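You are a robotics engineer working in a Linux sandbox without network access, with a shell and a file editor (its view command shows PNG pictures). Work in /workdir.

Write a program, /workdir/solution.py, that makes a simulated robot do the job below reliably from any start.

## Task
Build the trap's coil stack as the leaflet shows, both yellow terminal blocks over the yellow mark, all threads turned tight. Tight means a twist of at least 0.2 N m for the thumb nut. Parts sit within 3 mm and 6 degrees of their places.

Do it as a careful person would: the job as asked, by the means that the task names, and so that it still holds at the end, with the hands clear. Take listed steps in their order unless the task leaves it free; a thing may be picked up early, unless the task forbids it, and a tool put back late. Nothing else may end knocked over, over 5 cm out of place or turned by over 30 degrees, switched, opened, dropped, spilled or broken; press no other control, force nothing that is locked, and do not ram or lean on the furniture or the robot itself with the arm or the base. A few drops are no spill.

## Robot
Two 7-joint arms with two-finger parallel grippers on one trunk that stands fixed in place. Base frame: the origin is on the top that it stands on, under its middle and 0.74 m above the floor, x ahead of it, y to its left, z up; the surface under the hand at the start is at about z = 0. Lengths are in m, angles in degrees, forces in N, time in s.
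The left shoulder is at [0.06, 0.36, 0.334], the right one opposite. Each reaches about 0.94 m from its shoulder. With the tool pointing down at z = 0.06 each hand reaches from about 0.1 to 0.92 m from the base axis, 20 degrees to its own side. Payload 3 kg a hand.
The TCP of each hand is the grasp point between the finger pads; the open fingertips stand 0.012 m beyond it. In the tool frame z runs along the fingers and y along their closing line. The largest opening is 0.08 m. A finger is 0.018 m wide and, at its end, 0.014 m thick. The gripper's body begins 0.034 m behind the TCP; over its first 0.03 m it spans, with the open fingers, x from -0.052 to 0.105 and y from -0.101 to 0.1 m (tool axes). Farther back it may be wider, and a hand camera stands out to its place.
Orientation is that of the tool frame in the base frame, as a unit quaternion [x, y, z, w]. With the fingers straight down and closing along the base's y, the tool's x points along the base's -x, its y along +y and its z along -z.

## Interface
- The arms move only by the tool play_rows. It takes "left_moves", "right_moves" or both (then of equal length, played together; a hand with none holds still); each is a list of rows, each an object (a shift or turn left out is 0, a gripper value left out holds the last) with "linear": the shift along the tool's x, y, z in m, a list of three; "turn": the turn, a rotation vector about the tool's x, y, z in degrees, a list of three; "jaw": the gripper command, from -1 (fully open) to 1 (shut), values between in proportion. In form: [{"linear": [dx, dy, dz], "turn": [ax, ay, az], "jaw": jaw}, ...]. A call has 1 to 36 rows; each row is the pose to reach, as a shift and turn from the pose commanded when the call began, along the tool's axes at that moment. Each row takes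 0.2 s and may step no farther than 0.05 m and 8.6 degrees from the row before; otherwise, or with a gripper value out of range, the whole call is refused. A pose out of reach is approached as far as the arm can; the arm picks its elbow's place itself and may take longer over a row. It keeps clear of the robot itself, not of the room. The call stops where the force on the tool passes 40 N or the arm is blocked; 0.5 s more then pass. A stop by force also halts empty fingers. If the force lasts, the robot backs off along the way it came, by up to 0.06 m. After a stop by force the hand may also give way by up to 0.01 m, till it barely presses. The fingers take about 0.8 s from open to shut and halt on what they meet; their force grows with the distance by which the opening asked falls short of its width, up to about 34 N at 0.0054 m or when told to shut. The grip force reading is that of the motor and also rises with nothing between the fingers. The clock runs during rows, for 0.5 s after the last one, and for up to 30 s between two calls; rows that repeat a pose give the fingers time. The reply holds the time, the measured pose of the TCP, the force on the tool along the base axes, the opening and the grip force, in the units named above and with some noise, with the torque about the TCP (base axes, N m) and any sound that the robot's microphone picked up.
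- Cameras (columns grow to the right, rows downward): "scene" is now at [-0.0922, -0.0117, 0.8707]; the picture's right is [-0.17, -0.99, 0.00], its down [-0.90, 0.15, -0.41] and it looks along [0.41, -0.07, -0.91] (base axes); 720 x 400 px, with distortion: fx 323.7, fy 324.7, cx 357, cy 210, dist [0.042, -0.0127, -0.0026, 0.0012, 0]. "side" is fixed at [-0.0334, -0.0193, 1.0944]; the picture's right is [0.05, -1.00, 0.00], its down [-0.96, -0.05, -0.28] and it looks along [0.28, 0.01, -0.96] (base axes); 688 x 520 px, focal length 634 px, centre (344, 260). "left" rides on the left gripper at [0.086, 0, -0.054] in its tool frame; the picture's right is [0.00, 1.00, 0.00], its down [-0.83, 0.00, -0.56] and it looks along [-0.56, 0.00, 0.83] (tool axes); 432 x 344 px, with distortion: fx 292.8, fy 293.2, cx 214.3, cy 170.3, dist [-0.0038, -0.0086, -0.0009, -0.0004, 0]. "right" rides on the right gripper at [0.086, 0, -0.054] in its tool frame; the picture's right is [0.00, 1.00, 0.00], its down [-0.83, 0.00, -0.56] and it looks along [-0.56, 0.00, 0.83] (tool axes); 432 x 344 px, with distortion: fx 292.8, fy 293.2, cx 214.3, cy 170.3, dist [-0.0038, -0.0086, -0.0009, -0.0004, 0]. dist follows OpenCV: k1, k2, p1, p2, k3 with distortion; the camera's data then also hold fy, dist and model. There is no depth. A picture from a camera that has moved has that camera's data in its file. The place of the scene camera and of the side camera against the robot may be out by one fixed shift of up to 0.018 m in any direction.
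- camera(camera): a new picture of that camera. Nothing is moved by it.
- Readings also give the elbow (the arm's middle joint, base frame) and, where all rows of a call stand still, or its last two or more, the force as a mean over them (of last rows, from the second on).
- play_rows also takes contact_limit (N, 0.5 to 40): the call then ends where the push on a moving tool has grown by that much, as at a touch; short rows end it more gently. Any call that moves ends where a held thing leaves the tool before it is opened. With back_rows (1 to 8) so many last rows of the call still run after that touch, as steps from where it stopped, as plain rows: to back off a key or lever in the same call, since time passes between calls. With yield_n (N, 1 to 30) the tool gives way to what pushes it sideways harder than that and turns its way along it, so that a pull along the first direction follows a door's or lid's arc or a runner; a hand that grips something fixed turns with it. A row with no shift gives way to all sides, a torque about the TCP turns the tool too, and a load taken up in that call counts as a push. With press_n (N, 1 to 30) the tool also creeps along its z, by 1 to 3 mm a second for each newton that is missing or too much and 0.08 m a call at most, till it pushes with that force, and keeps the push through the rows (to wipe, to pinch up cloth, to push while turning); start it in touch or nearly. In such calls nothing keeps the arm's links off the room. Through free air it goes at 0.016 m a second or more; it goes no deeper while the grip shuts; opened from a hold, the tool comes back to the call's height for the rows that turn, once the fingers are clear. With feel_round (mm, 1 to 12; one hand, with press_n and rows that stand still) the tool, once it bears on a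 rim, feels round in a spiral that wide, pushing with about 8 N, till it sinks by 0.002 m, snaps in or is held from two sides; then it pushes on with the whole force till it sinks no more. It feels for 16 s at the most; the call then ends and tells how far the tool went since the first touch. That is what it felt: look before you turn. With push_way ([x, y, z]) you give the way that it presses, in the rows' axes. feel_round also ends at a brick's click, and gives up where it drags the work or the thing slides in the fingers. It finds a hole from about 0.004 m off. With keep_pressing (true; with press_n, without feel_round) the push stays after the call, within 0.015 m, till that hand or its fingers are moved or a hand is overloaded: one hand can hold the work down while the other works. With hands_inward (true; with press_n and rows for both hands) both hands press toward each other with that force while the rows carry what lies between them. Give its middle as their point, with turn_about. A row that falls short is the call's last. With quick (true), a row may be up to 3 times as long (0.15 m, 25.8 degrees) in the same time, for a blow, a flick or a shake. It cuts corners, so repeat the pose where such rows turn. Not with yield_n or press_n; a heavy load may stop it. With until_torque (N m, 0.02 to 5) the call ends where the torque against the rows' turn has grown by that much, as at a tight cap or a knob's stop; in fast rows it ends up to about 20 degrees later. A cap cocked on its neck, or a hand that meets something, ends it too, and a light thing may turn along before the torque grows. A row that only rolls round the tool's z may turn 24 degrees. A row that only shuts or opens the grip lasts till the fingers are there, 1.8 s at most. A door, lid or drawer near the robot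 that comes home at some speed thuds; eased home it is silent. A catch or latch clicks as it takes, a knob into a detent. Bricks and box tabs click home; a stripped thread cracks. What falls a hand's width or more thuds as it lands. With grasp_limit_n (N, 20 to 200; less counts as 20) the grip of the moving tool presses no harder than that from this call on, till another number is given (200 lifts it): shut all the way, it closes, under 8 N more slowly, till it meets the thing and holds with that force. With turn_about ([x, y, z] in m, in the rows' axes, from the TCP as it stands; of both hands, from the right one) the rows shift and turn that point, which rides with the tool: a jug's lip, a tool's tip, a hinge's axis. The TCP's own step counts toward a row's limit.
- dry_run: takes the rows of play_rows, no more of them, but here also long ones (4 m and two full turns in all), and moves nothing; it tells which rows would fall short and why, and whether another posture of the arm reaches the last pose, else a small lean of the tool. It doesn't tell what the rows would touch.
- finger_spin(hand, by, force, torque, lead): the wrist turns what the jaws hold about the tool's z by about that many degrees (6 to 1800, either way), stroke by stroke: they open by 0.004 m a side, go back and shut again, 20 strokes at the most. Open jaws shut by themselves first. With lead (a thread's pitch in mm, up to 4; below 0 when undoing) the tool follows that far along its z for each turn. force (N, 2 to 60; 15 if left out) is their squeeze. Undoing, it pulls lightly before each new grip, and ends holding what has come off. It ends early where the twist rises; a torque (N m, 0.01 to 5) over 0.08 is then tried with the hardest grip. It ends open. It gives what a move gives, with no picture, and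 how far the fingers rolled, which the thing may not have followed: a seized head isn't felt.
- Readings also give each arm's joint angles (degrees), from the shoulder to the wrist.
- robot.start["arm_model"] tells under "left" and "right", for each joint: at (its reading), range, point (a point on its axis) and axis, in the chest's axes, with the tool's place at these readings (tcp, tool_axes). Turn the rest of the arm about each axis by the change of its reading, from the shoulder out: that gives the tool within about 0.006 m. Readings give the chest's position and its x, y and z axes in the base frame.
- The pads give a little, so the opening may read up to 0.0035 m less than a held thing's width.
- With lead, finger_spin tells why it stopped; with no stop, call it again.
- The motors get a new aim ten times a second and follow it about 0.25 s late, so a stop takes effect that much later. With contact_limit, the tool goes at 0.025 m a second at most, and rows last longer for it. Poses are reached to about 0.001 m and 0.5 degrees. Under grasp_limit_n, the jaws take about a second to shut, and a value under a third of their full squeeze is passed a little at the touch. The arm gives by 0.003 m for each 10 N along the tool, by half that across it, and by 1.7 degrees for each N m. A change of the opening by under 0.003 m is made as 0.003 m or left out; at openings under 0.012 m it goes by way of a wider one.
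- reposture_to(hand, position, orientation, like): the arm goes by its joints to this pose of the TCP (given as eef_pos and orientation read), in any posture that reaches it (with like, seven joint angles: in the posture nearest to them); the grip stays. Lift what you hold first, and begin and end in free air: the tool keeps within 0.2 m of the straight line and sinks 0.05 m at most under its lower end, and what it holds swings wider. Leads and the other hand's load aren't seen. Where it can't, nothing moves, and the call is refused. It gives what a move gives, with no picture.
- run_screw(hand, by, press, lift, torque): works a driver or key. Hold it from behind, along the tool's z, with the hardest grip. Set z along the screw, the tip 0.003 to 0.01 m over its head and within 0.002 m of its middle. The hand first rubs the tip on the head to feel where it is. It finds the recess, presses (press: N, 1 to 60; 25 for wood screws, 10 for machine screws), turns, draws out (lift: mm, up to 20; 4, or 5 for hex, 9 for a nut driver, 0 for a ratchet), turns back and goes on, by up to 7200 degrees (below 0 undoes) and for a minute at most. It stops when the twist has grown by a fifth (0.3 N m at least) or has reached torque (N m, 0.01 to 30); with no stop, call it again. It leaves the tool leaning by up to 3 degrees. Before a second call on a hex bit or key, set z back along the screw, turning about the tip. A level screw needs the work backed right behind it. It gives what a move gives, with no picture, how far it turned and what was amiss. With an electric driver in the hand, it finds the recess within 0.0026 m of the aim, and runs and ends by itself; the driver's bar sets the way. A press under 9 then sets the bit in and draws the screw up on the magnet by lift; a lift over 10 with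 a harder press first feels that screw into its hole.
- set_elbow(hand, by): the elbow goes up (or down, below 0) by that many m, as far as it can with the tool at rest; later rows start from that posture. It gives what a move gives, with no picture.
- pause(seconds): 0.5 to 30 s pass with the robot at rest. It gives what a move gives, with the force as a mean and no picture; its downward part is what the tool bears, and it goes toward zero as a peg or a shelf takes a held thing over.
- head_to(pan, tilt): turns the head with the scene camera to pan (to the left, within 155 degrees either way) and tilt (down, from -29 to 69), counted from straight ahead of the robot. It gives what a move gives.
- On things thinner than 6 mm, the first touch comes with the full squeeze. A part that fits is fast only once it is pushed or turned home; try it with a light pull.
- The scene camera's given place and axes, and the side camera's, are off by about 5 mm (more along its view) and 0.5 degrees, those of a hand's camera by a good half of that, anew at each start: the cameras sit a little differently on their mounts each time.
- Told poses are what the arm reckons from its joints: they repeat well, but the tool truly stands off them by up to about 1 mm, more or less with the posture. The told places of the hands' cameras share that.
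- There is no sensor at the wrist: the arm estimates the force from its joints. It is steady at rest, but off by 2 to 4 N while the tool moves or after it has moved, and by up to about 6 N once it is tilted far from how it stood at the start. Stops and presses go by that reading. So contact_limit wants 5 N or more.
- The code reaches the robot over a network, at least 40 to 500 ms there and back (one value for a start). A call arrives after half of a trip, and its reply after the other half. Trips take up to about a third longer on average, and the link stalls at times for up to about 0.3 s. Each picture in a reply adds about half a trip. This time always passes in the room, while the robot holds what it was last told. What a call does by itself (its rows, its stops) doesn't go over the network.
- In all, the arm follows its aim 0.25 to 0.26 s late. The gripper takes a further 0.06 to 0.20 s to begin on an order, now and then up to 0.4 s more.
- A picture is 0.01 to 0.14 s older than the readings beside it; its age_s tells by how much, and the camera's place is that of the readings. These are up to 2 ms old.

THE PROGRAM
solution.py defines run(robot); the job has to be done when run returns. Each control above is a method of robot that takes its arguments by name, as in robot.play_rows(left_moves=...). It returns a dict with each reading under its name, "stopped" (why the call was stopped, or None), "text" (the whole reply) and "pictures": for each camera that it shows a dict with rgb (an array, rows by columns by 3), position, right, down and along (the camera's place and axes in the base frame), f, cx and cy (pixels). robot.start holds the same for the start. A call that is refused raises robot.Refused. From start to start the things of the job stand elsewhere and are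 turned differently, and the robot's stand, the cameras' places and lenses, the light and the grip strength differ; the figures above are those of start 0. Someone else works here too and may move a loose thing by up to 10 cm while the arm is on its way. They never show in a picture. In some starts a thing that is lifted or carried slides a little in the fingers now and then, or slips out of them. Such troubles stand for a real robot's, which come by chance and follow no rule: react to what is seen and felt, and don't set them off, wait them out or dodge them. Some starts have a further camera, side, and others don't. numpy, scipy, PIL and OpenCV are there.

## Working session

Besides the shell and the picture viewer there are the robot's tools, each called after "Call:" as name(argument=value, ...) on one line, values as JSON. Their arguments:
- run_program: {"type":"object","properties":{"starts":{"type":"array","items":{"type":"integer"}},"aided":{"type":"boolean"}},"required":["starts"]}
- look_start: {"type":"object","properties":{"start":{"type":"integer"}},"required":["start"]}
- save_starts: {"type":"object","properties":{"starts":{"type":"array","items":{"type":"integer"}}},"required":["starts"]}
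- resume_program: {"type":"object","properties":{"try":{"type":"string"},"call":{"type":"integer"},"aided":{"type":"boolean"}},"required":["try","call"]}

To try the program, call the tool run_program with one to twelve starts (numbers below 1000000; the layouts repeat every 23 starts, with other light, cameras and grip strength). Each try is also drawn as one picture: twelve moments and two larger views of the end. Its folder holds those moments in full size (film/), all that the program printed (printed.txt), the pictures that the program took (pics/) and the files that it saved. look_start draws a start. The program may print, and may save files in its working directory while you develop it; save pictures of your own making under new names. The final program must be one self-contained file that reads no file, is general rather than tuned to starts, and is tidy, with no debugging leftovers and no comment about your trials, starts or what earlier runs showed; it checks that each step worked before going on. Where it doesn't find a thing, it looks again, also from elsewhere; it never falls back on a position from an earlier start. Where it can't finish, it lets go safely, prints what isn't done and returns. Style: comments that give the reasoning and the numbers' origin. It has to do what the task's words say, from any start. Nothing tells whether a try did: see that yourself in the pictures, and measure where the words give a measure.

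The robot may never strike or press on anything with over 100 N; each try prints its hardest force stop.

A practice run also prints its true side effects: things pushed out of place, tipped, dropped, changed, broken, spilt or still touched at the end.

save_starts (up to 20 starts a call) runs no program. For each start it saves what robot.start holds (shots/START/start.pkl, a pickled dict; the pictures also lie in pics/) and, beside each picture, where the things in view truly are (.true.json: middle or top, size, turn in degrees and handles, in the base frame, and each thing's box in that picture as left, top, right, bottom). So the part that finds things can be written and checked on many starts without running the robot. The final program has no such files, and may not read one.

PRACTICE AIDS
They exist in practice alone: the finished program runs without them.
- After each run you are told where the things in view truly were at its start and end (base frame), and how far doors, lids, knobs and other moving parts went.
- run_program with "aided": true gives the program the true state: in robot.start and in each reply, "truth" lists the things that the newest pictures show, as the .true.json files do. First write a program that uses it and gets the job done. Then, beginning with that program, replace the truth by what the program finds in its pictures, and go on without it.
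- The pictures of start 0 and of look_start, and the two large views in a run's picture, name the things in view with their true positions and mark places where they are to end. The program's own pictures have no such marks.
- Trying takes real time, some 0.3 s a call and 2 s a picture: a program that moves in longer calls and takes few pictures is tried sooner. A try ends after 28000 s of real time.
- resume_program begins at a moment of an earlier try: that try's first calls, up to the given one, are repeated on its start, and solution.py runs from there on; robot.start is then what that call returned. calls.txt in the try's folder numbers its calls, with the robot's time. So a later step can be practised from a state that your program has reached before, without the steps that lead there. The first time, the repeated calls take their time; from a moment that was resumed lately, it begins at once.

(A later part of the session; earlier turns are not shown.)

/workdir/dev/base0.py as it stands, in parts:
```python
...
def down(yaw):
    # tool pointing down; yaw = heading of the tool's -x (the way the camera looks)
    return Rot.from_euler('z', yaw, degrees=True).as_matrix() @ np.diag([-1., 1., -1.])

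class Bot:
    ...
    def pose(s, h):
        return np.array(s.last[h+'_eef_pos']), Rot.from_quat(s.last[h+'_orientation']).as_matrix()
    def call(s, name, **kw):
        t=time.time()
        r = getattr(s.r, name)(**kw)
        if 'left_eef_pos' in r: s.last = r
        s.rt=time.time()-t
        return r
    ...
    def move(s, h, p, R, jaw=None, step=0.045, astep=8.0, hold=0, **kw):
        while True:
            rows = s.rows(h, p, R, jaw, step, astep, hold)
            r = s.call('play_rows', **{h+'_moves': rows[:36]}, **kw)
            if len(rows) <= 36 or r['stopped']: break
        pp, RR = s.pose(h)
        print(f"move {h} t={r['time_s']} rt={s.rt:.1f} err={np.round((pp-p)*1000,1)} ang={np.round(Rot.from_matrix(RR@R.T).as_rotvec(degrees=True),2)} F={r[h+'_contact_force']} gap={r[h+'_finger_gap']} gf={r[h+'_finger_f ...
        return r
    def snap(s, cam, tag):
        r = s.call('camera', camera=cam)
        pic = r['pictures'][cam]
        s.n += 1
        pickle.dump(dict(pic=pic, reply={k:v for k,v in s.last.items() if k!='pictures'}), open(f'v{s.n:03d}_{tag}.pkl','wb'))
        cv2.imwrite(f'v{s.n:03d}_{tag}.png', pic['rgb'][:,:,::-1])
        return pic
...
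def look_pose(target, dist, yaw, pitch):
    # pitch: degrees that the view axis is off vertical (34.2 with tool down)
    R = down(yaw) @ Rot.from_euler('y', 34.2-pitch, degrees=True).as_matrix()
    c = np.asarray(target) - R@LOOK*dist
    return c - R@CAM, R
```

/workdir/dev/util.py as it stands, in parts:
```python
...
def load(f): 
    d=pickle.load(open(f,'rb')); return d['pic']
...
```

View /workdir/pics/fit_cradle.png

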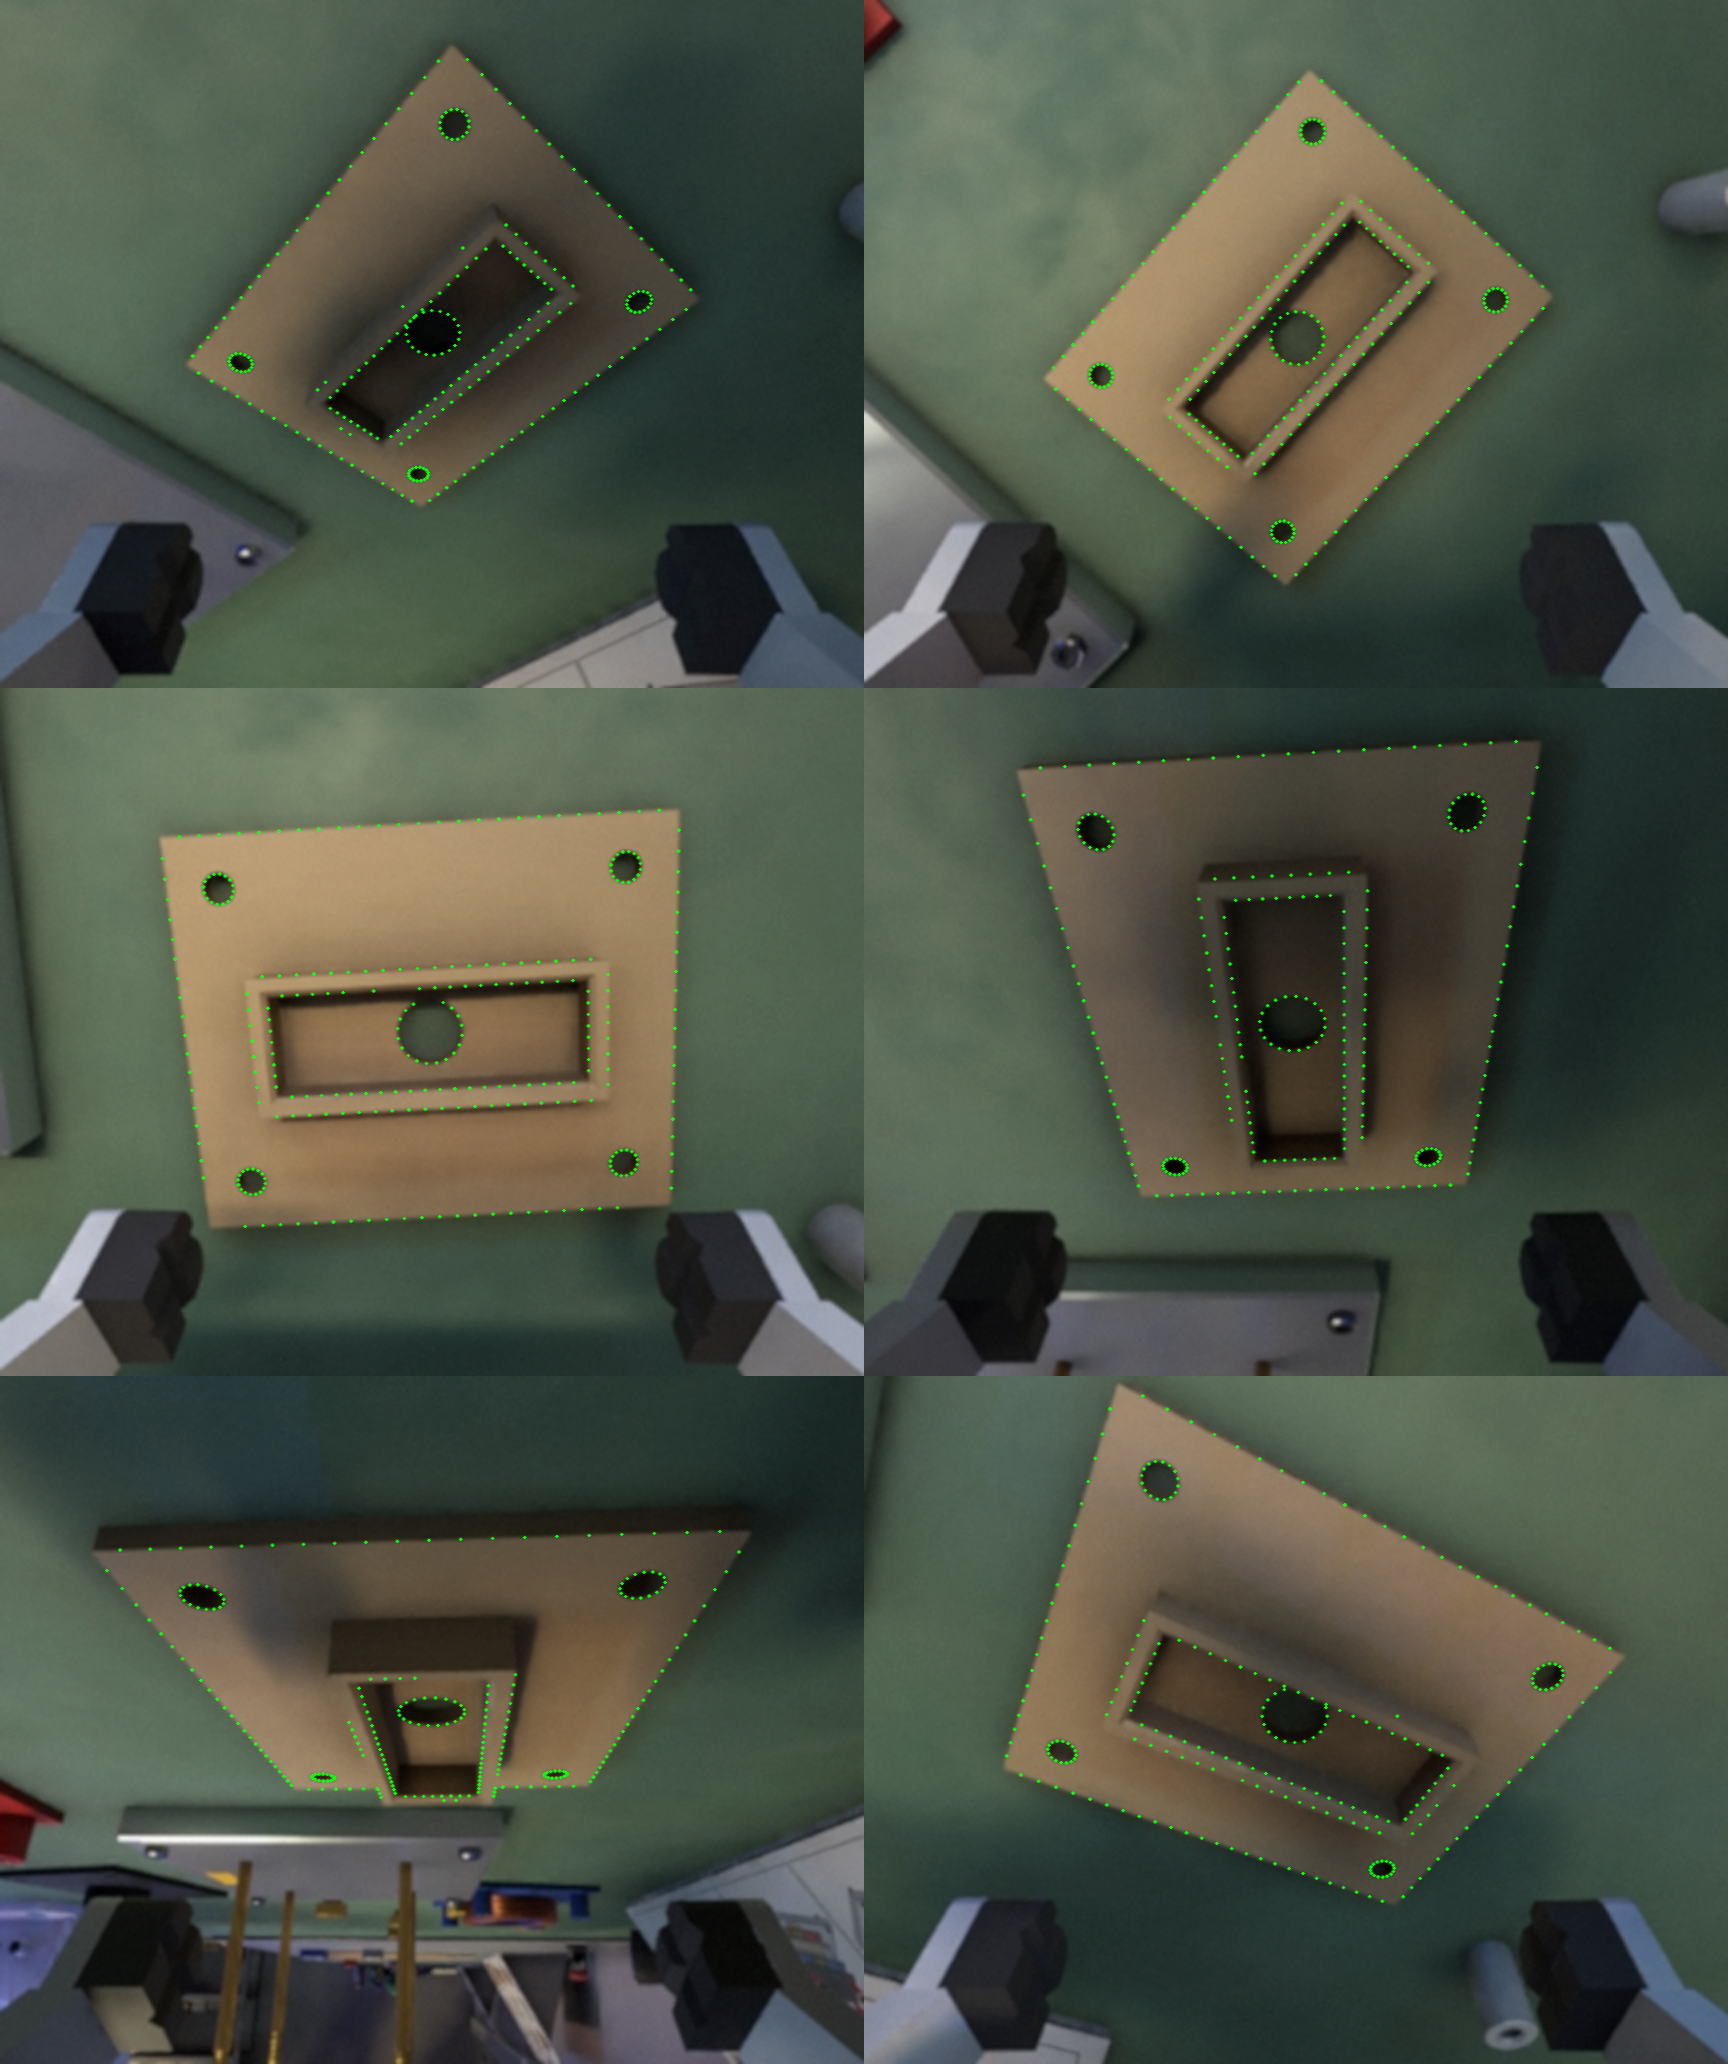

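```bash
cd /workdir; python3 - <<'EOF'
import pickle, numpy as np
from scipy.spatial.transform import Rotation as Rot
np.set_printoptions(precision=4,suppress=True,linewidth=170)
for s in (0,5):
  d=pickle.load(open(f'shots/{s}/start.pkl','rb'))
  for h in ('left','right'):
    m=d['arm_model'][h]
    at=np.radians(m['at']); P=np.array(m['point']); A=np.array(m['axis']); A/=np.linalg.norm(A,axis=1)[:,None]
    # move to zero pose
    T=np.eye(4); P0=[];A0=[]
    for p,a,q in zip(P,A,at):
        P0.append(T[:3,:3]@p+T[:3,3]); A0.append(T[:3,:3]@a)
        R=Rot.from_rotvec(-a*q).as_matrix(); E=np.eye(4); E[:3,:3]=R; E[:3,3]=p-R@p; T=T@E
    print(h); print(np.c_[P0,A0]); print(T[:3,:3]@m['tcp']+T[:3,3]); print(T[:3,:3]@np.array(m['tool_axes']).T)
EOF
grep -n "would fall" runs/005_start0/printed.txt | cut -c1-900
```

```text
left
[[ 0.06    0.36    0.      0.      0.     -1.    ]
 [ 0.06    0.36    0.      0.      1.      0.    ]
 [ 0.06    0.36    0.316  -0.0001  0.     -1.    ]
 [ 0.1426  0.36    0.3161  0.0001  1.     -0.    ]
 [ 0.0601  0.36    0.7     0.     -0.0001 -1.    ]
 [ 0.0601  0.36    0.7     0.0001  1.     -0.    ]
 [-0.0279  0.36    0.807   0.0001 -0.0001 -1.    ]]
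[-0.0279  0.36    0.907 ]
[[ 1.      0.0001 -0.0001]
 [-0.0001  1.      0.0001]
 [ 0.0001 -0.0001  1.    ]]
right
[[ 0.06   -0.36    0.      0.      0.      1.    ]
 [ 0.06   -0.36    0.      0.      1.      0.    ]
 [ 0.06   -0.36    0.316   0.     -0.      1.    ]
 [ 0.1425 -0.3601  0.316  -0.      1.     -0.    ]
 [ 0.0601 -0.36    0.7     0.0001  0.      1.    ]
 [ 0.0601 -0.36    0.7    -0.      1.     -0.0001]
 [-0.028  -0.36    0.807  -0.      0.      1.    ]]
[-0.0279 -0.36    0.907 ]
[[ 1. -0. -0.]
 [ 0.  1.  0.]
 [ 0. -0.  1.]]
left
[[ 0.06    0.36    0.      0.      0.     -1.    ]
 [ 0.06    0.36    0.     -0.0001  1.      0.    ]
 [ 0.06    0.36    0.316  -0.     -0.     -1.    ]
 [ 0.1425  0.3601  0.3161 -0.0001  1.     -0.    ]
 [ 0.0601  0.36    0.7    -0.0001  0.     -1.    ]
 [ 0.0601  0.36    0.7    -0.0001  1.     -0.0001]
 [-0.0279  0.36    0.8071 -0.0001 -0.     -1.    ]]
[-0.0279  0.3601  0.9071]
[[ 1.     -0.0001  0.0001]
 [ 0.0001  1.      0.    ]
 [-0.0001 -0.      1.    ]]
right
[[ 0.06   -0.36    0.      0.      0.      1.    ]
 [ 0.06   -0.36    0.      0.0001  1.      0.    ]
 [ 0.06   -0.36    0.316  -0.      0.      1.    ]
 [ 0.1425 -0.36    0.316   0.0001  1.     -0.    ]
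 [ 0.06   -0.36    0.7    -0.0001  0.0001  1.    ]
 [ 0.06   -0.36    0.7     0.0001  1.     -0.    ]
 [-0.028  -0.36    0.807  -0.0001 -0.      1.    ]]
[-0.028 -0.36   0.907]
[[ 1.      0.0001 -0.0001]
 [-0.0001  1.     -0.    ]
 [ 0.0001  0.      1.    ]]
21:{'stopped': None, 'text': 'right hand would fall short: row 2, 3 (row 2: joint 2, 4, 7 at its end (1 is at the shoulder); short by 0.229 m and 0.0 degrees; another posture of the arm reaches the last pose)', 'right hand would fall short': 'row 2, 3 (row 2: joint 2, 4, 7 at its end (1 is at the shoulder); short by 0.229 m and 0.0 degrees; another posture of the arm reaches the last pose)', 'pictures': {}}
```

```bash
cd /workdir; cat > dev/kin0.py <<'EOF'
def rot(axis, a):
    a=np.asarray(a,float); c,s=np.cos(a),np.sin(a); R=np.zeros(a.shape+(3,3)); i,j,k=(0,1,2) if axis=='z' else (2,0,1)
    R[...,i,i]=R[...,j,j]=c; R[...,j,i]=s; R[...,i,j]=-s; R[...,k,k]=1
    return R
UPPER=np.array([.0825,0,.316]); FORE=np.array([-.0825,0,.384]); HAND=np.array([-.088,0,.207])
LIM=np.array([[-164.0, 164.0], [-99.0, 99.0], [-164.0, 164.0], [6.0, 174.0], [-164.0, 164.0], [-33.0, 179.0], [-209.0, 119.0]])
class Kin:
    def __init__(s,h):
        g=-1 if h=='left' else 1
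        s.S=np.array([.06,-.36*g,.334]); s.sign=np.array([g,1,g,1,g,1,g])
    def fk(s,q):
        q=np.radians(q)*s.sign; R=[]; M=np.eye(3)
        for i in range(7): M=M@rot('zy'[i%2],q[...,i]); R.append(M)
        E=s.S+R[2]@UPPER; W=E+R[3]@FORE; p=W+R[5]@HAND
        return R,E,W,p
    def ik(s,p,R,step=1.0):
        q7=np.radians(np.arange(LIM[6,0],LIM[6,1],step))*s.sign[6]
        R6=R@rot('z',-q7); W=p-R6@HAND-s.S
        a,b=np.linalg.norm(UPPER),np.linalg.norm(FORE)
        with np.errstate(invalid='ignore'):
            q4=np.arccos(((W*W).sum(1)-a*a-b*b)/(2*a*b))+math.atan2(UPPER[0],UPPER[2])-math.atan2(FORE[0],FORE[2])
            w4=rot('y',-q4)@UPPER+FORE; w6=np.einsum('nji,nj->ni',R6,W); out=[]
            for g in (1,-1):
                q6=np.arctan2(-w6[:,0],w6[:,2])+g*np.arccos(w4[:,2]/np.hypot(w6[:,0],w6[:,2]))
                u=np.einsum('nij,nj->ni',rot('y',q6),w6); q5=np.arctan2(0,w4[:,0])-np.arctan2(u[:,1],u[:,0])
                M=R6@rot('y',-q6)@rot('z',-q5)@rot('y',-q4)
                for k in (1,-1):
                    out.append(np.c_[np.arctan2(k*M[:,1,2],k*M[:,0,2]),k*np.arccos(M[:,2,2]),np.arctan2(k*M[:,2,1],-k*M[:,2,0]),q4,q5,q6,q7])
            q=np.degrees(np.vstack(out))*s.sign; q=(q-LIM[:,0])%360+LIM[:,0]
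        return q[(q<=LIM[:,1]).all(1)]
    def best(s,p,R):
        q=s.ik(p,R)
        if not len(q): return None
        m=np.minimum(q-LIM[:,0],LIM[:,1]-q); E=s.fk(q)[1]
        c=(np.exp(-m/6)).sum(1)*3+((q[:,2]/90)**2+(q[:,4]/120)**2+(q[:,0]/150)**2)*.5-E[:,2]
        return q[c.argmin()]
EOF
python3 - <<'EOF'
exec(open('/workdir/dev/base0.py').read()); exec(open('/workdir/dev/kin0.py').read())
np.set_printoptions(precision=4,suppress=True,linewidth=170)
k=Kin('left'); R,E,W,p=k.fk(np.array([19.34, -3.87, 4.54, 116.26, 0.33, 67.62, 23.77])); print(p,E,R[6])
t=time.time(); q=k.ik(p,R[6]); print(len(q),time.time()-t, abs(k.fk(q)[3]-p).max(), abs(k.fk(q)[0][6]-R[6]).max()); print(k.best(p,R[6]))
k=Kin('right')
for z in (0.01,0.06,0.12,0.2,0.3):
  for r in (0.15,0.18,0.2,0.22,0.25,0.28,0.3,0.33,0.7,0.75,0.8,0.83):
    q=k.best(np.array([0.06+r,-0.36,z]),down(0)); print(z,r,None if q is None else q.round(0))
EOF
```

```text
[0.5492 0.1423 0.3777] [0.1151 0.3337 0.6548] [[-1.     -0.0005 -0.0003]
 [-0.0005  1.      0.0002]
 [ 0.0003  0.0002 -1.    ]]
195 0.0011811256408691406 1.4432899320127035e-15 2.858390607540784e-15
[ 23.641   -3.8577   0.3429 116.2602   0.024   67.6192  24.    ]
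0.01 0.15 [  33.   19.  -13.  168.  149.    8. -128.]
0.01 0.18 [  27.   19.   -8.  164.  143.    4. -124.]
0.01 0.2 [  22.   20.   -4.  162.  139.    2. -121.]
0.01 0.22 [  18.   20.   -0.  160.  132.    0. -115.]
0.01 0.25 [  12.   21.    6.  158.  118.   -2. -101.]
0.01 0.28 [  8.  21.  10. 159.  93.  -3. -76.]
0.01 0.3 [ 19.  21.  -2. 159.  80.   1. -63.]
0.01 0.33 [ 20.  21.  -6. 158.  64.   2. -49.]
0.01 0.7 [ 0. 53.  0. 87.  0. 40.  0.]
0.01 0.75 [ 0. 62.  0. 69.  0. 49.  0.]
0.01 0.8 None
0.01 0.83 None
0.06 0.15 [ -16.    5.   32.  171.  150.   -6. -135.]
0.06 0.18 [ -21.    8.   36.  166.  145.   -8. -131.]
0.06 0.2 [ -24.   11.   38.  163.  142.  -10. -129.]
0.06 0.22 [ -27.   13.   40.  160.  139.  -13. -127.]
0.06 0.25 [ -31.   17.   43.  155.  136.  -16. -126.]
0.06 0.28 [ -30.   20.   40.  149.  138.  -20. -131.]
0.06 0.3 [ -29.   23.   39.  145.  139.  -22. -134.]
0.06 0.33 [ 61.  12. -48. 164.  49.  12. -35.]
0.06 0.7 [ 0. 47.  0. 89.  0. 44.  0.]
0.06 0.75 [ 0. 57.  0. 72.  0. 52.  0.]
0.06 0.8 [ 0. 74.  0. 39.  0. 67.  0.]
0.06 0.83 None
0.12 0.15 [  55.  -16.  -42.  172.  152.  -22. -139.]
0.12 0.18 [  71.  -14.  -58.  167.  149.  -23. -138.]
0.12 0.2 [  82.  -14.  -71.  164.  148.  -24. -138.]
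0.12 0.22 [  93.  -14.  -82.  160.  147.  -26. -138.]
0.12 0.25 [ -71.   14.   80.  154.  148.  -27. -142.]
0.12 0.28 [-60. -58.  84. 171.  79.  59. -49.]
0.12 0.3 [-64. -50.  84. 167.  74.  52. -48.]
0.12 0.33 [-67. -31.  82. 164.  59.  36. -40.]
0.12 0.7 [ 0. 41.  0. 90.  0. 49.  0.]
0.12 0.75 [ 0. 51.  0. 73.  0. 56.  0.]
0.12 0.8 [ 0. 67.  0. 43.  0. 70.  0.]
0.12 0.83 None
0.2 0.15 None
0.2 0.18 None
0.2 0.2 None
0.2 0.22 None
0.2 0.25 [-53. -85.  68. 174.  67.  87. -47.]
0.2 0.28 [-56. -74.  68. 169.  65.  78. -46.]
0.2 0.3 [-57. -65.  67. 167.  62.  70. -44.]
0.2 0.33 [-33. -31.  38. 166.  28.  43. -20.]
0.2 0.7 [ 0. 34.  0. 89.  0. 57.  0.]
0.2 0.75 [ 0. 45.  0. 71.  0. 64.  0.]
0.2 0.8 [ 0. 63.  0. 38.  0. 78.  0.]
0.2 0.83 None
0.3 0.15 None
0.3 0.18 [-42. -94.  34. 174.  35.  99. -39.]
0.3 0.2 [-40. -86.  35. 172.  35.  93. -36.]
0.3 0.22 [-43. -82.  38. 170.  37.  90. -37.]
0.3 0.25 [-46. -75.  41. 167.  40.  85. -37.]
0.3 0.28 [-32. -57.  31. 164.  28.  71. -24.]
0.3 0.3 [  0. -45.   0. 163.   0.  62.   0.]
0.3 0.33 [  0. -38.   0. 159.   0.  59.   0.]
0.3 0.7 [ 0. 29.  0. 83.  0. 68.  0.]
0.3 0.75 [ 0. 41.  0. 63.  0. 76.  0.]
0.3 0.8 None
0.3 0.83 None
```

```bash
cd /workdir; cat > dev/truth.py <<'EOF'
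import json,glob,numpy as np
def truth(layout):
    out=[]
    for d in glob.glob('/workdir/shots/*'):
        if int(d.split('/')[-1])%23!=layout%23: continue
        for f in glob.glob(d+'/pics/*.true.json'):
            for th in json.load(open(f))['things']:
                if not any(o['name']==th['name'] and np.linalg.norm(np.subtract(o['centre'],th['centre']))<.01 for o in out): out.append(th)
    return out
EOF
python3 - <<'EOF'
import sys; sys.path.insert(0,'/workdir/dev')
from truth import *
for s in range(23):
    T=truth(s); n=len([t for t in T if t['name'] not in('leaflet','ruler','tape measure')])
    for t in T:
        if t['name'] in('leaflet','ruler','tape measure'): continue
        c=np.array(t['centre'][:2]); dl=np.linalg.norm(c-[.06,.36]); dr=np.linalg.norm(c-[.06,-.36]); dp=np.linalg.norm(c)
        ok=lambda d:0.29<d<0.76
        if not(ok(dl) or ok(dr)) or min(dl,dr)<0.2 or dp<0.16: print(s,n,t['name'],c,t['yaw'],'L %.3f R %.3f post %.3f'%(dl,dr,dp),'***' if not(ok(dl) or ok(dr)) else '')
    if n!=13: print(s,'only',n)
EOF
cat > dev/e3.py <<'EOF'
def run(robot):
    b = Bot(robot); K={h:Kin(h) for h in ('left','right')}
    def rep(h,p,R,q=None):
        p=np.array(p,float)
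        if q is None: q=K[h].best(p,R)
        if q is None: print('no ik',p); return False
        t0=b.last['time_s']; q0=np.array(b.last[h+'_joint angles'])
        try: r=b.call('reposture_to',hand=h,position=p.tolist(),orientation=Rot.from_matrix(R).as_quat().tolist(),like=q.tolist())
        except robot.Refused as e: print('REFUSED',e); return False
        pp,RR=b.pose(h)
        print(f"rep {h} dt={r['time_s']-t0:.1f} rt={b.rt:.1f} maxdq={abs(q-q0).max():.0f} err={np.round((pp-p)*1000,1)} ang={np.round(Rot.from_matrix(RR@R.T).as_rotvec(degrees=True),2)} dq={np.round(r[h+'_joint angles']-q,1)} q={q.round()} stop={r['stopped']}")
        b.text=r['text']
        return True
    def go(h,t,dist,yaw,pitch,tag,zs=0.2):
        p,R = look_pose(t,dist,yaw,pitch)
        p0,R0=b.pose(h)
        if p0[2]<zs-0.01: b.move(h,[p0[0],p0[1],zs],R0)
        if not rep(h,[p[0],p[1],max(zs,p[2])],R): return
        b.move(h,p,R,hold=2); b.snap(h,tag)
    rep('left',[0.4,0.4,0.38],down(0)); print(b.text)
    rep('right',[0.40,-0.3,0.36],down(0))
    go('right',[0.315,-0.097,0.095],0.07,80,72,'tip')
    go('right',[0.315,-0.097,0.06],0.13,80,72,'tip')
    for yaw,pitch,d in ((0,10,0.14),(90,34,0.14),(80,66,0.14),(168,66,0.14),(-60,34,0.14)): go('right',[0.46,-0.211,0.012],d,yaw,pitch,'blue')
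    for yaw,pitch,d in ((0,10,0.09),(-30,70,0.11)): go('right',[0.503,-0.369,0.008],d,yaw,pitch,'nut')
    p0,R0=b.pose('right'); b.move('right',[p0[0],p0[1],0.2],R0)
    P=np.array([0.35,-0.051,0.16])
    rep('right',P,down(0))
    for k in range(5): b.move('right',P,down(0))
    P[2]=0.13
    for k in range(4): b.move('right',P,down(0))
    for k in range(3): P[0]+=0.0005; b.move('right',P,down(0))
    for k in range(3): P[0]-=0.0005; b.move('right',P,down(0))
    b.move('right',P,down(0),hold=8)
    for k in range(3): P[2]-=0.003; b.move('right',P,down(0))
    b.move('right',[0.35,-0.051,0.25],down(0))
    go('right',[0.0,0,0.1],0.4,160,60,'post')
    go('right',[0.0,0,0.3],0.4,160,90,'post')
    go('right',[0.0,0,0.05],0.45,120,50,'post')
    rep('right',[0.40,-0.3,0.36],down(0))
    go('left',[0.0,0,0.1],0.4,-160,60,'post')
    go('left',[0.06,-0.36,0.1],0.6,-110,70,'post')
    go('left',[0.329,0.37,0.011],0.13,-40,66,'cell')
    go('left',[0.329,0.37,0.011],0.13,-130,60,'cell')
    go('left',[0.19,0.079,0.011],0.15,-130,60,'red')
    go('left',[0.18,-0.159,0.011],0.15,-110,66,'clamp')
    go('left',[0.661,0.05,0.1],0.35,-70,70,'leafside',zs=0.3)
EOF
cat dev/base0.py dev/kin0.py dev/e3.py > solution.py
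```

```text
0 13 glass cell [0.329 0.37 ] 140.0 L 0.269 R 0.778 post 0.495 ***
0 13 spacer sleeve [0.113 0.217] 60.0 L 0.153 R 0.579 post 0.245 
1 13 spacer sleeve [0.298 0.389] -172.0 L 0.240 R 0.786 post 0.490 ***
1 13 thumb nut [ 0.172 -0.343] 174.0 L 0.712 R 0.113 post 0.384 
2 12 spacer sleeve [0.243 0.45 ] 143.0 L 0.204 R 0.830 post 0.511 ***
2 only 12
3 13 glass cell [0.068 0.222] 153.0 L 0.138 R 0.582 post 0.232 
3 13 clamp plate [ 0.209 -0.295] 72.0 L 0.672 R 0.163 post 0.362 
3 13 thumb nut [ 0.202 -0.511] 61.0 L 0.882 R 0.207 post 0.549 ***
3 13 thumb nut [ 0.266 -0.457] -122.0 L 0.843 R 0.228 post 0.529 ***
4 12 red coil [ 0.141 -0.054] -81.0 L 0.422 R 0.317 post 0.151 
4 12 spacer sleeve [0.228 0.366] -21.0 L 0.168 R 0.745 post 0.431 
4 12 thumb nut [ 0.282 -0.453] -83.0 L 0.843 R 0.241 post 0.534 ***
4 only 12
5 13 red coil [0.137 0.026] 108.0 L 0.343 R 0.394 post 0.139 
5 13 spacer sleeve [0.164 0.297] -178.0 L 0.122 R 0.665 post 0.339 
5 13 thumb nut [ 0.24  -0.502] 4.0 L 0.881 R 0.229 post 0.556 ***
5 13 thumb nut [ 0.328 -0.37 ] -134.0 L 0.778 R 0.268 post 0.494 ***
6 13 red coil [0.216 0.258] -101.0 L 0.186 R 0.637 post 0.336 
6 13 spacer sleeve [0.219 0.439] 151.0 L 0.178 R 0.815 post 0.491 ***
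6 13 spacer sleeve [0.214 0.393] 73.0 L 0.157 R 0.769 post 0.447 ***
6 13 spacer sleeve [0.301 0.448] 141.0 L 0.257 R 0.843 post 0.540 ***
6 13 thumb nut [ 0.208 -0.36 ] 95.0 L 0.735 R 0.148 post 0.416 
7 12 spacer sleeve [0.189 0.263] 142.0 L 0.161 R 0.636 post 0.324 
7 12 thumb nut [ 0.193 -0.269] -6.0 L 0.643 R 0.161 post 0.331 
7 12 thumb nut [ 0.188 -0.571] -171.0 L 0.940 R 0.247 post 0.601 ***
7 only 12
8 13 red coil [ 0.184 -0.227] -60.0 L 0.600 R 0.182 post 0.292 
8 13 cell cradle [ 0.154 -0.017] -179.0 L 0.389 R 0.356 post 0.155 
8 13 glass cell [0.214 0.309] -25.0 L 0.162 R 0.686 post 0.376 
8 13 clamp plate [ 0.204 -0.457] 131.0 L 0.830 R 0.174 post 0.500 ***
8 13 thumb nut [ 0.179 -0.613] 111.0 L 0.980 R 0.280 post 0.639 ***
9 13 red coil [0.132 0.184] -135.0 L 0.190 R 0.549 post 0.226 
9 13 spacer sleeve [0.151 0.563] 48.0 L 0.222 R 0.927 post 0.583 ***
10 13 red coil [0.251 0.322] 125.0 L 0.195 R 0.708 post 0.408 
10 13 clamp plate [ 0.057 -0.192] -166.0 L 0.552 R 0.168 post 0.200 
10 13 spacer sleeve [0.255 0.5  ] 118.0 L 0.240 R 0.882 post 0.561 ***
11 13 red coil [0.075 0.186] 141.0 L 0.175 R 0.546 post 0.201 
11 13 blue coil [ 0.342 -0.374] -41.0 L 0.786 R 0.282 post 0.507 ***
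11 13 glass cell [0.287 0.38 ] -144.0 L 0.228 R 0.774 post 0.476 ***
11 13 thumb nut [ 0.167 -0.369] 101.0 L 0.737 R 0.107 post 0.405 
11 13 thumb nut [ 0.218 -0.528] 38.0 L 0.902 R 0.231 post 0.571 ***
12 13 clamp plate [-0.107 -0.097] 121.0 L 0.487 R 0.312 post 0.144 
12 13 thumb nut [0.179 0.232] -93.0 L 0.175 R 0.604 post 0.293 
13 13 red coil [0.099 0.164] 24.0 L 0.200 R 0.525 post 0.192 
13 13 glass cell [0.343 0.362] 53.0 L 0.283 R 0.775 post 0.499 ***
13 13 spacer sleeve [0.177 0.48 ] -56.0 L 0.168 R 0.848 post 0.512 ***
13 13 thumb nut [ 0.213 -0.333] -68.0 L 0.710 R 0.155 post 0.395 
14 13 thumb nut [ 0.244 -0.324] -24.0 L 0.708 R 0.187 post 0.406 
15 13 blue coil [ 0.141 -0.013] 7.0 L 0.382 R 0.356 post 0.142 
15 13 clamp plate [0.155 0.189] -123.0 L 0.196 R 0.557 post 0.244 
15 13 spacer sleeve [0.206 0.311] -23.0 L 0.154 R 0.687 post 0.373 
16 13 blue coil [ 0.196 -0.464] -33.0 L 0.835 R 0.171 post 0.504 ***
16 13 glass cell [0.165 0.257] -20.0 L 0.147 R 0.626 post 0.305 
16 13 spacer sleeve [0.241 0.362] 56.0 L 0.181 R 0.744 post 0.435 
16 13 thumb nut [ 0.225 -0.586] 44.0 L 0.960 R 0.280 post 0.628 ***
16 13 thumb nut [ 0.334 -0.349] -128.0 L 0.760 R 0.274 post 0.483 ***
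17 13 spacer sleeve [0.248 0.416] -178.0 L 0.196 R 0.798 post 0.484 ***
17 13 spacer sleeve [0.182 0.441] -15.0 L 0.146 R 0.810 post 0.477 ***
17 13 thumb nut [ 0.204 -0.273] 61.0 L 0.649 R 0.168 post 0.341 
18 12 glass cell [0.106 0.229] 120.0 L 0.139 R 0.591 post 0.252 
18 12 clamp plate [ 0.235 -0.323] -58.0 L 0.705 R 0.179 post 0.399 
18 only 12
19 13 red coil [0.116 0.176] -7.0 L 0.192 R 0.539 post 0.211 
19 13 clamp plate [ 0.138 -0.062] -104.0 L 0.429 R 0.308 post 0.151 
19 13 spacer sleeve [0.222 0.467] -39.0 L 0.194 R 0.843 post 0.517 ***
19 13 thumb nut [ 0.014 -0.103] -81.0 L 0.465 R 0.261 post 0.104 
19 13 thumb nut [ 0.23  -0.398] 58.0 L 0.777 R 0.174 post 0.460 ***
20 13 thumb nut [ 0.288 -0.436] -72.0 L 0.828 R 0.240 post 0.523 ***
20 13 thumb nut [ 0.26  -0.561] -66.0 L 0.942 R 0.284 post 0.618 ***
21 only 12
22 13 cell cradle [0.344 0.368] 15.0 L 0.284 R 0.781 post 0.504 ***
22 13 clamp plate [0.138 0.045] -78.0 L 0.325 R 0.412 post 0.145 
22 13 spacer sleeve [0.196 0.24 ] 51.0 L 0.181 R 0.615 post 0.310 
```

Call:
run_program(starts=[0], aided=true)

```text
start 0: the program ran to its end; ended at 149 s after 88 calls; force stops 1, the hardest at 40 N; side effects: none; picture: runs/006_start0/film.png
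truly, at the start (base frame, m): red coil middle [0.19, 0.079, 0.011], turned 177.0 degrees; blue coil middle [0.46, -0.211, 0.011], turned -102.0 degrees; cell cradle middle [0.396, 0.139, 0.008], turned -87.0 degrees; glass cell middle [0.329, 0.37, 0.011], turned 140.0 degrees; clamp plate middle [0.18, -0.159, 0.01], turned -74.0 degrees; spacer sleeve middle [0.113, 0.217, 0.014], turned 60.0 degrees; spacer sleeve middle [0.184, 0.161, 0.014], turned -23.0 degrees; spacer sleeve middle [0.452, 0.248, 0.014], turned -130.0 degrees; spacer sleeve middle [0.247, 0.258, 0.014], turned -50.0 degrees; thumb nut middle [0.361, -0.48, 0.008], turned -22.0 degrees; thumb nut middle [0.318, -0.237, 0.008], turned 8.0 degrees; thumb nut middle [0.503, -0.369, 0.008], turned -6.0 degrees; thumb nut middle [0.372, -0.331, 0.008], turned 15.0 degrees; leaflet middle [0.661, -0.055, 0.133], turned -89.0 degrees
truly, at the end (base frame, m): red coil middle [0.19, 0.079, 0.011], turned 177.0 degrees; blue coil middle [0.46, -0.211, 0.011], turned -102.0 degrees; cell cradle middle [0.396, 0.139, 0.008], turned -87.0 degrees; glass cell middle [0.329, 0.37, 0.011], turned 140.0 degrees; clamp plate middle [0.18, -0.159, 0.01], turned -74.0 degrees; spacer sleeve middle [0.113, 0.217, 0.014], turned 60.0 degrees; spacer sleeve middle [0.184, 0.161, 0.014], turned -23.0 degrees; spacer sleeve middle [0.452, 0.248, 0.014], turned -130.0 degrees; spacer sleeve middle [0.247, 0.258, 0.014], turned -50.0 degrees; thumb nut middle [0.361, -0.48, 0.008], turned -22.0 degrees; thumb nut middle [0.318, -0.237, 0.008], turned 8.0 degrees; thumb nut middle [0.503, -0.369, 0.008], turned -6.0 degrees; thumb nut middle [0.372, -0.331, 0.008], turned 15.0 degrees; ruler middle [0.7, 0.4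, 0.002], turned -86.0 degrees; leaflet middle [0.667, -0.055, 0.133], turned -88.0 degrees
0 q=[2.7, -64.3, 38.3, 166.7, 70.9, 82.8, -105.8] stop=None pics=[]
rep left dt=6.5 rt=4.5 maxdq=218 err=[-0.5  0.3  0. ] ang=[ 0.26 -0.15  0.09] dq=[-0.5 -0.1  0.5  0.2 -0.1  0.2  0.1] q=[  16.  -21.  -56.  164. -147.  -26.   72.] stop=None
move left t=118.4 rt=1.5 err=[-0.4 -0.5 78.5] ang=[-0.3   0.02  0.01] F=[-0.9, -1.5, 0.6] gap=0.0799 gf=0.0 q=[48.0, -23.4, -96.2, 166.7, -138.7, -13.3, 50.7] stop=None pics=[]
move left t=120.0 rt=1.0 err=[ 1.   0.2 -0.5] ang=[0.08 0.   0.17] F=[-0.7, -1.1, -2.1] gap=0.0799 gf=0.0 q=[14.7, -20.4, -54.9, 164.2, -144.5, -25.9, 69.0] stop=None pics=[]
rep left dt=6.2 rt=4.4 maxdq=224 err=[-0.2  0.1  0.2] ang=[ 0.05 -0.01  0.02] dq=[-0.3 -0.   0.3  0.1  0.1  0.1 -0.1] q=[ -17.  -23.    4.  162.   19.   63. -155.] stop=None
move left t=128.1 rt=2.0 err=[ 0.2 -0.1 -0.4] ang=[ 0.01  0.07 -0.04] F=[-1.9, -2.2, -0.1] gap=0.0799 gf=0.1 q=[-13.8, 4.1, 4.6, 162.9, 27.9, 36.4, -165.2] stop=None pics=[]
move left t=130.1 rt=1.1 err=[-0.8  0.1  0.6] ang=[ 0.09 -0.2   0.02] F=[0.7, -2.1, -1.3] gap=0.0799 gf=0.2 q=[-16.9, -23.5, 4.5, 162.3, 18.9, 63.4, -154.9] stop=None pics=[]
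rep left dt=2.5 rt=1.8 maxdq=58 err=[-0.1 -0.3  0.1] ang=[ 0.01 -0.05 -0.23] dq=[ 0.4  0.8 -0.3 -0.  -0.5 -0.8  0.1] q=[  -8.  -61.   61.  169.   77.   84. -133.] stop=None
move left t=134.4 rt=1.2 err=[-0.4  0.2  0.5] ang=[ 0.04 -0.13  0.26] F=[-1.7, -1.9, -0.1] gap=0.0799 gf=0.1 q=[-26.6, -47.2, 93.8, 167.3, 99.9, 68.6, -148.8] stop=None pics=[]
move left t=136.1 rt=1.0 err=[ 0.8 -0.3 -0.9] ang=[ 0.07 -0.09  0.11] F=[-0.6, -1.5, -1.9] gap=0.0799 gf=0.0 q=[-6.7, -59.9, 60.0, 169.5, 76.1, 81.9, -132.4] stop=None pics=[]
rep left dt=2.6 rt=1.8 maxdq=64 err=[ 0.2  0.1 -0.3] ang=[ 0.03 -0.    0.09] dq=[ 2.9 -0.1 -2.8  0.   0.1  0.   0. ] q=[  3.   1.  74. 145.  67.  18. -95.] stop=None
move left t=140.5 rt=1.1 err=[-0.2  0.2  0.1] ang=[ 0.05 -0.03  0.03] F=[0.1, -2.4, -0.3] gap=0.0799 gf=0.0 q=[15.0, 42.1, 61.7, 142.5, 53.0, -16.1, -103.2] stop=None pics=[]
move left t=142.9 rt=1.4 err=[-0.4  0.   0.5] ang=[-0.02  0.03  0.06] F=[0.5, -1.7, -2.1] gap=0.0799 gf=0.2 q=[10.3, -25.8, 59.3, 142.7, 67.6, 44.8, -86.5] stop=None pics=[]
rep left dt=3.2 rt=2.8 maxdq=54 err=[ 0.  -0.8  0.7] ang=[ 0.11 -0.17 -0.16] dq=[ 0.1 -0.1  0.  -0.1  0.  -0.  -0.2] q=[  -2.   -5.    5.  134.   49.   46. -100.] stop=None
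move left t=148.5 rt=1.4 err=[-0.1  0.9 -0.5] ang=[0.2  0.16 0.26] F=[-0.6, -2.1, 0.4] gap=0.0799 gf=0.2 q=[-0.7, 2.9, 5.4, 135.9, 56.0, 39.2, -109.3] stop=None pics=[]
```

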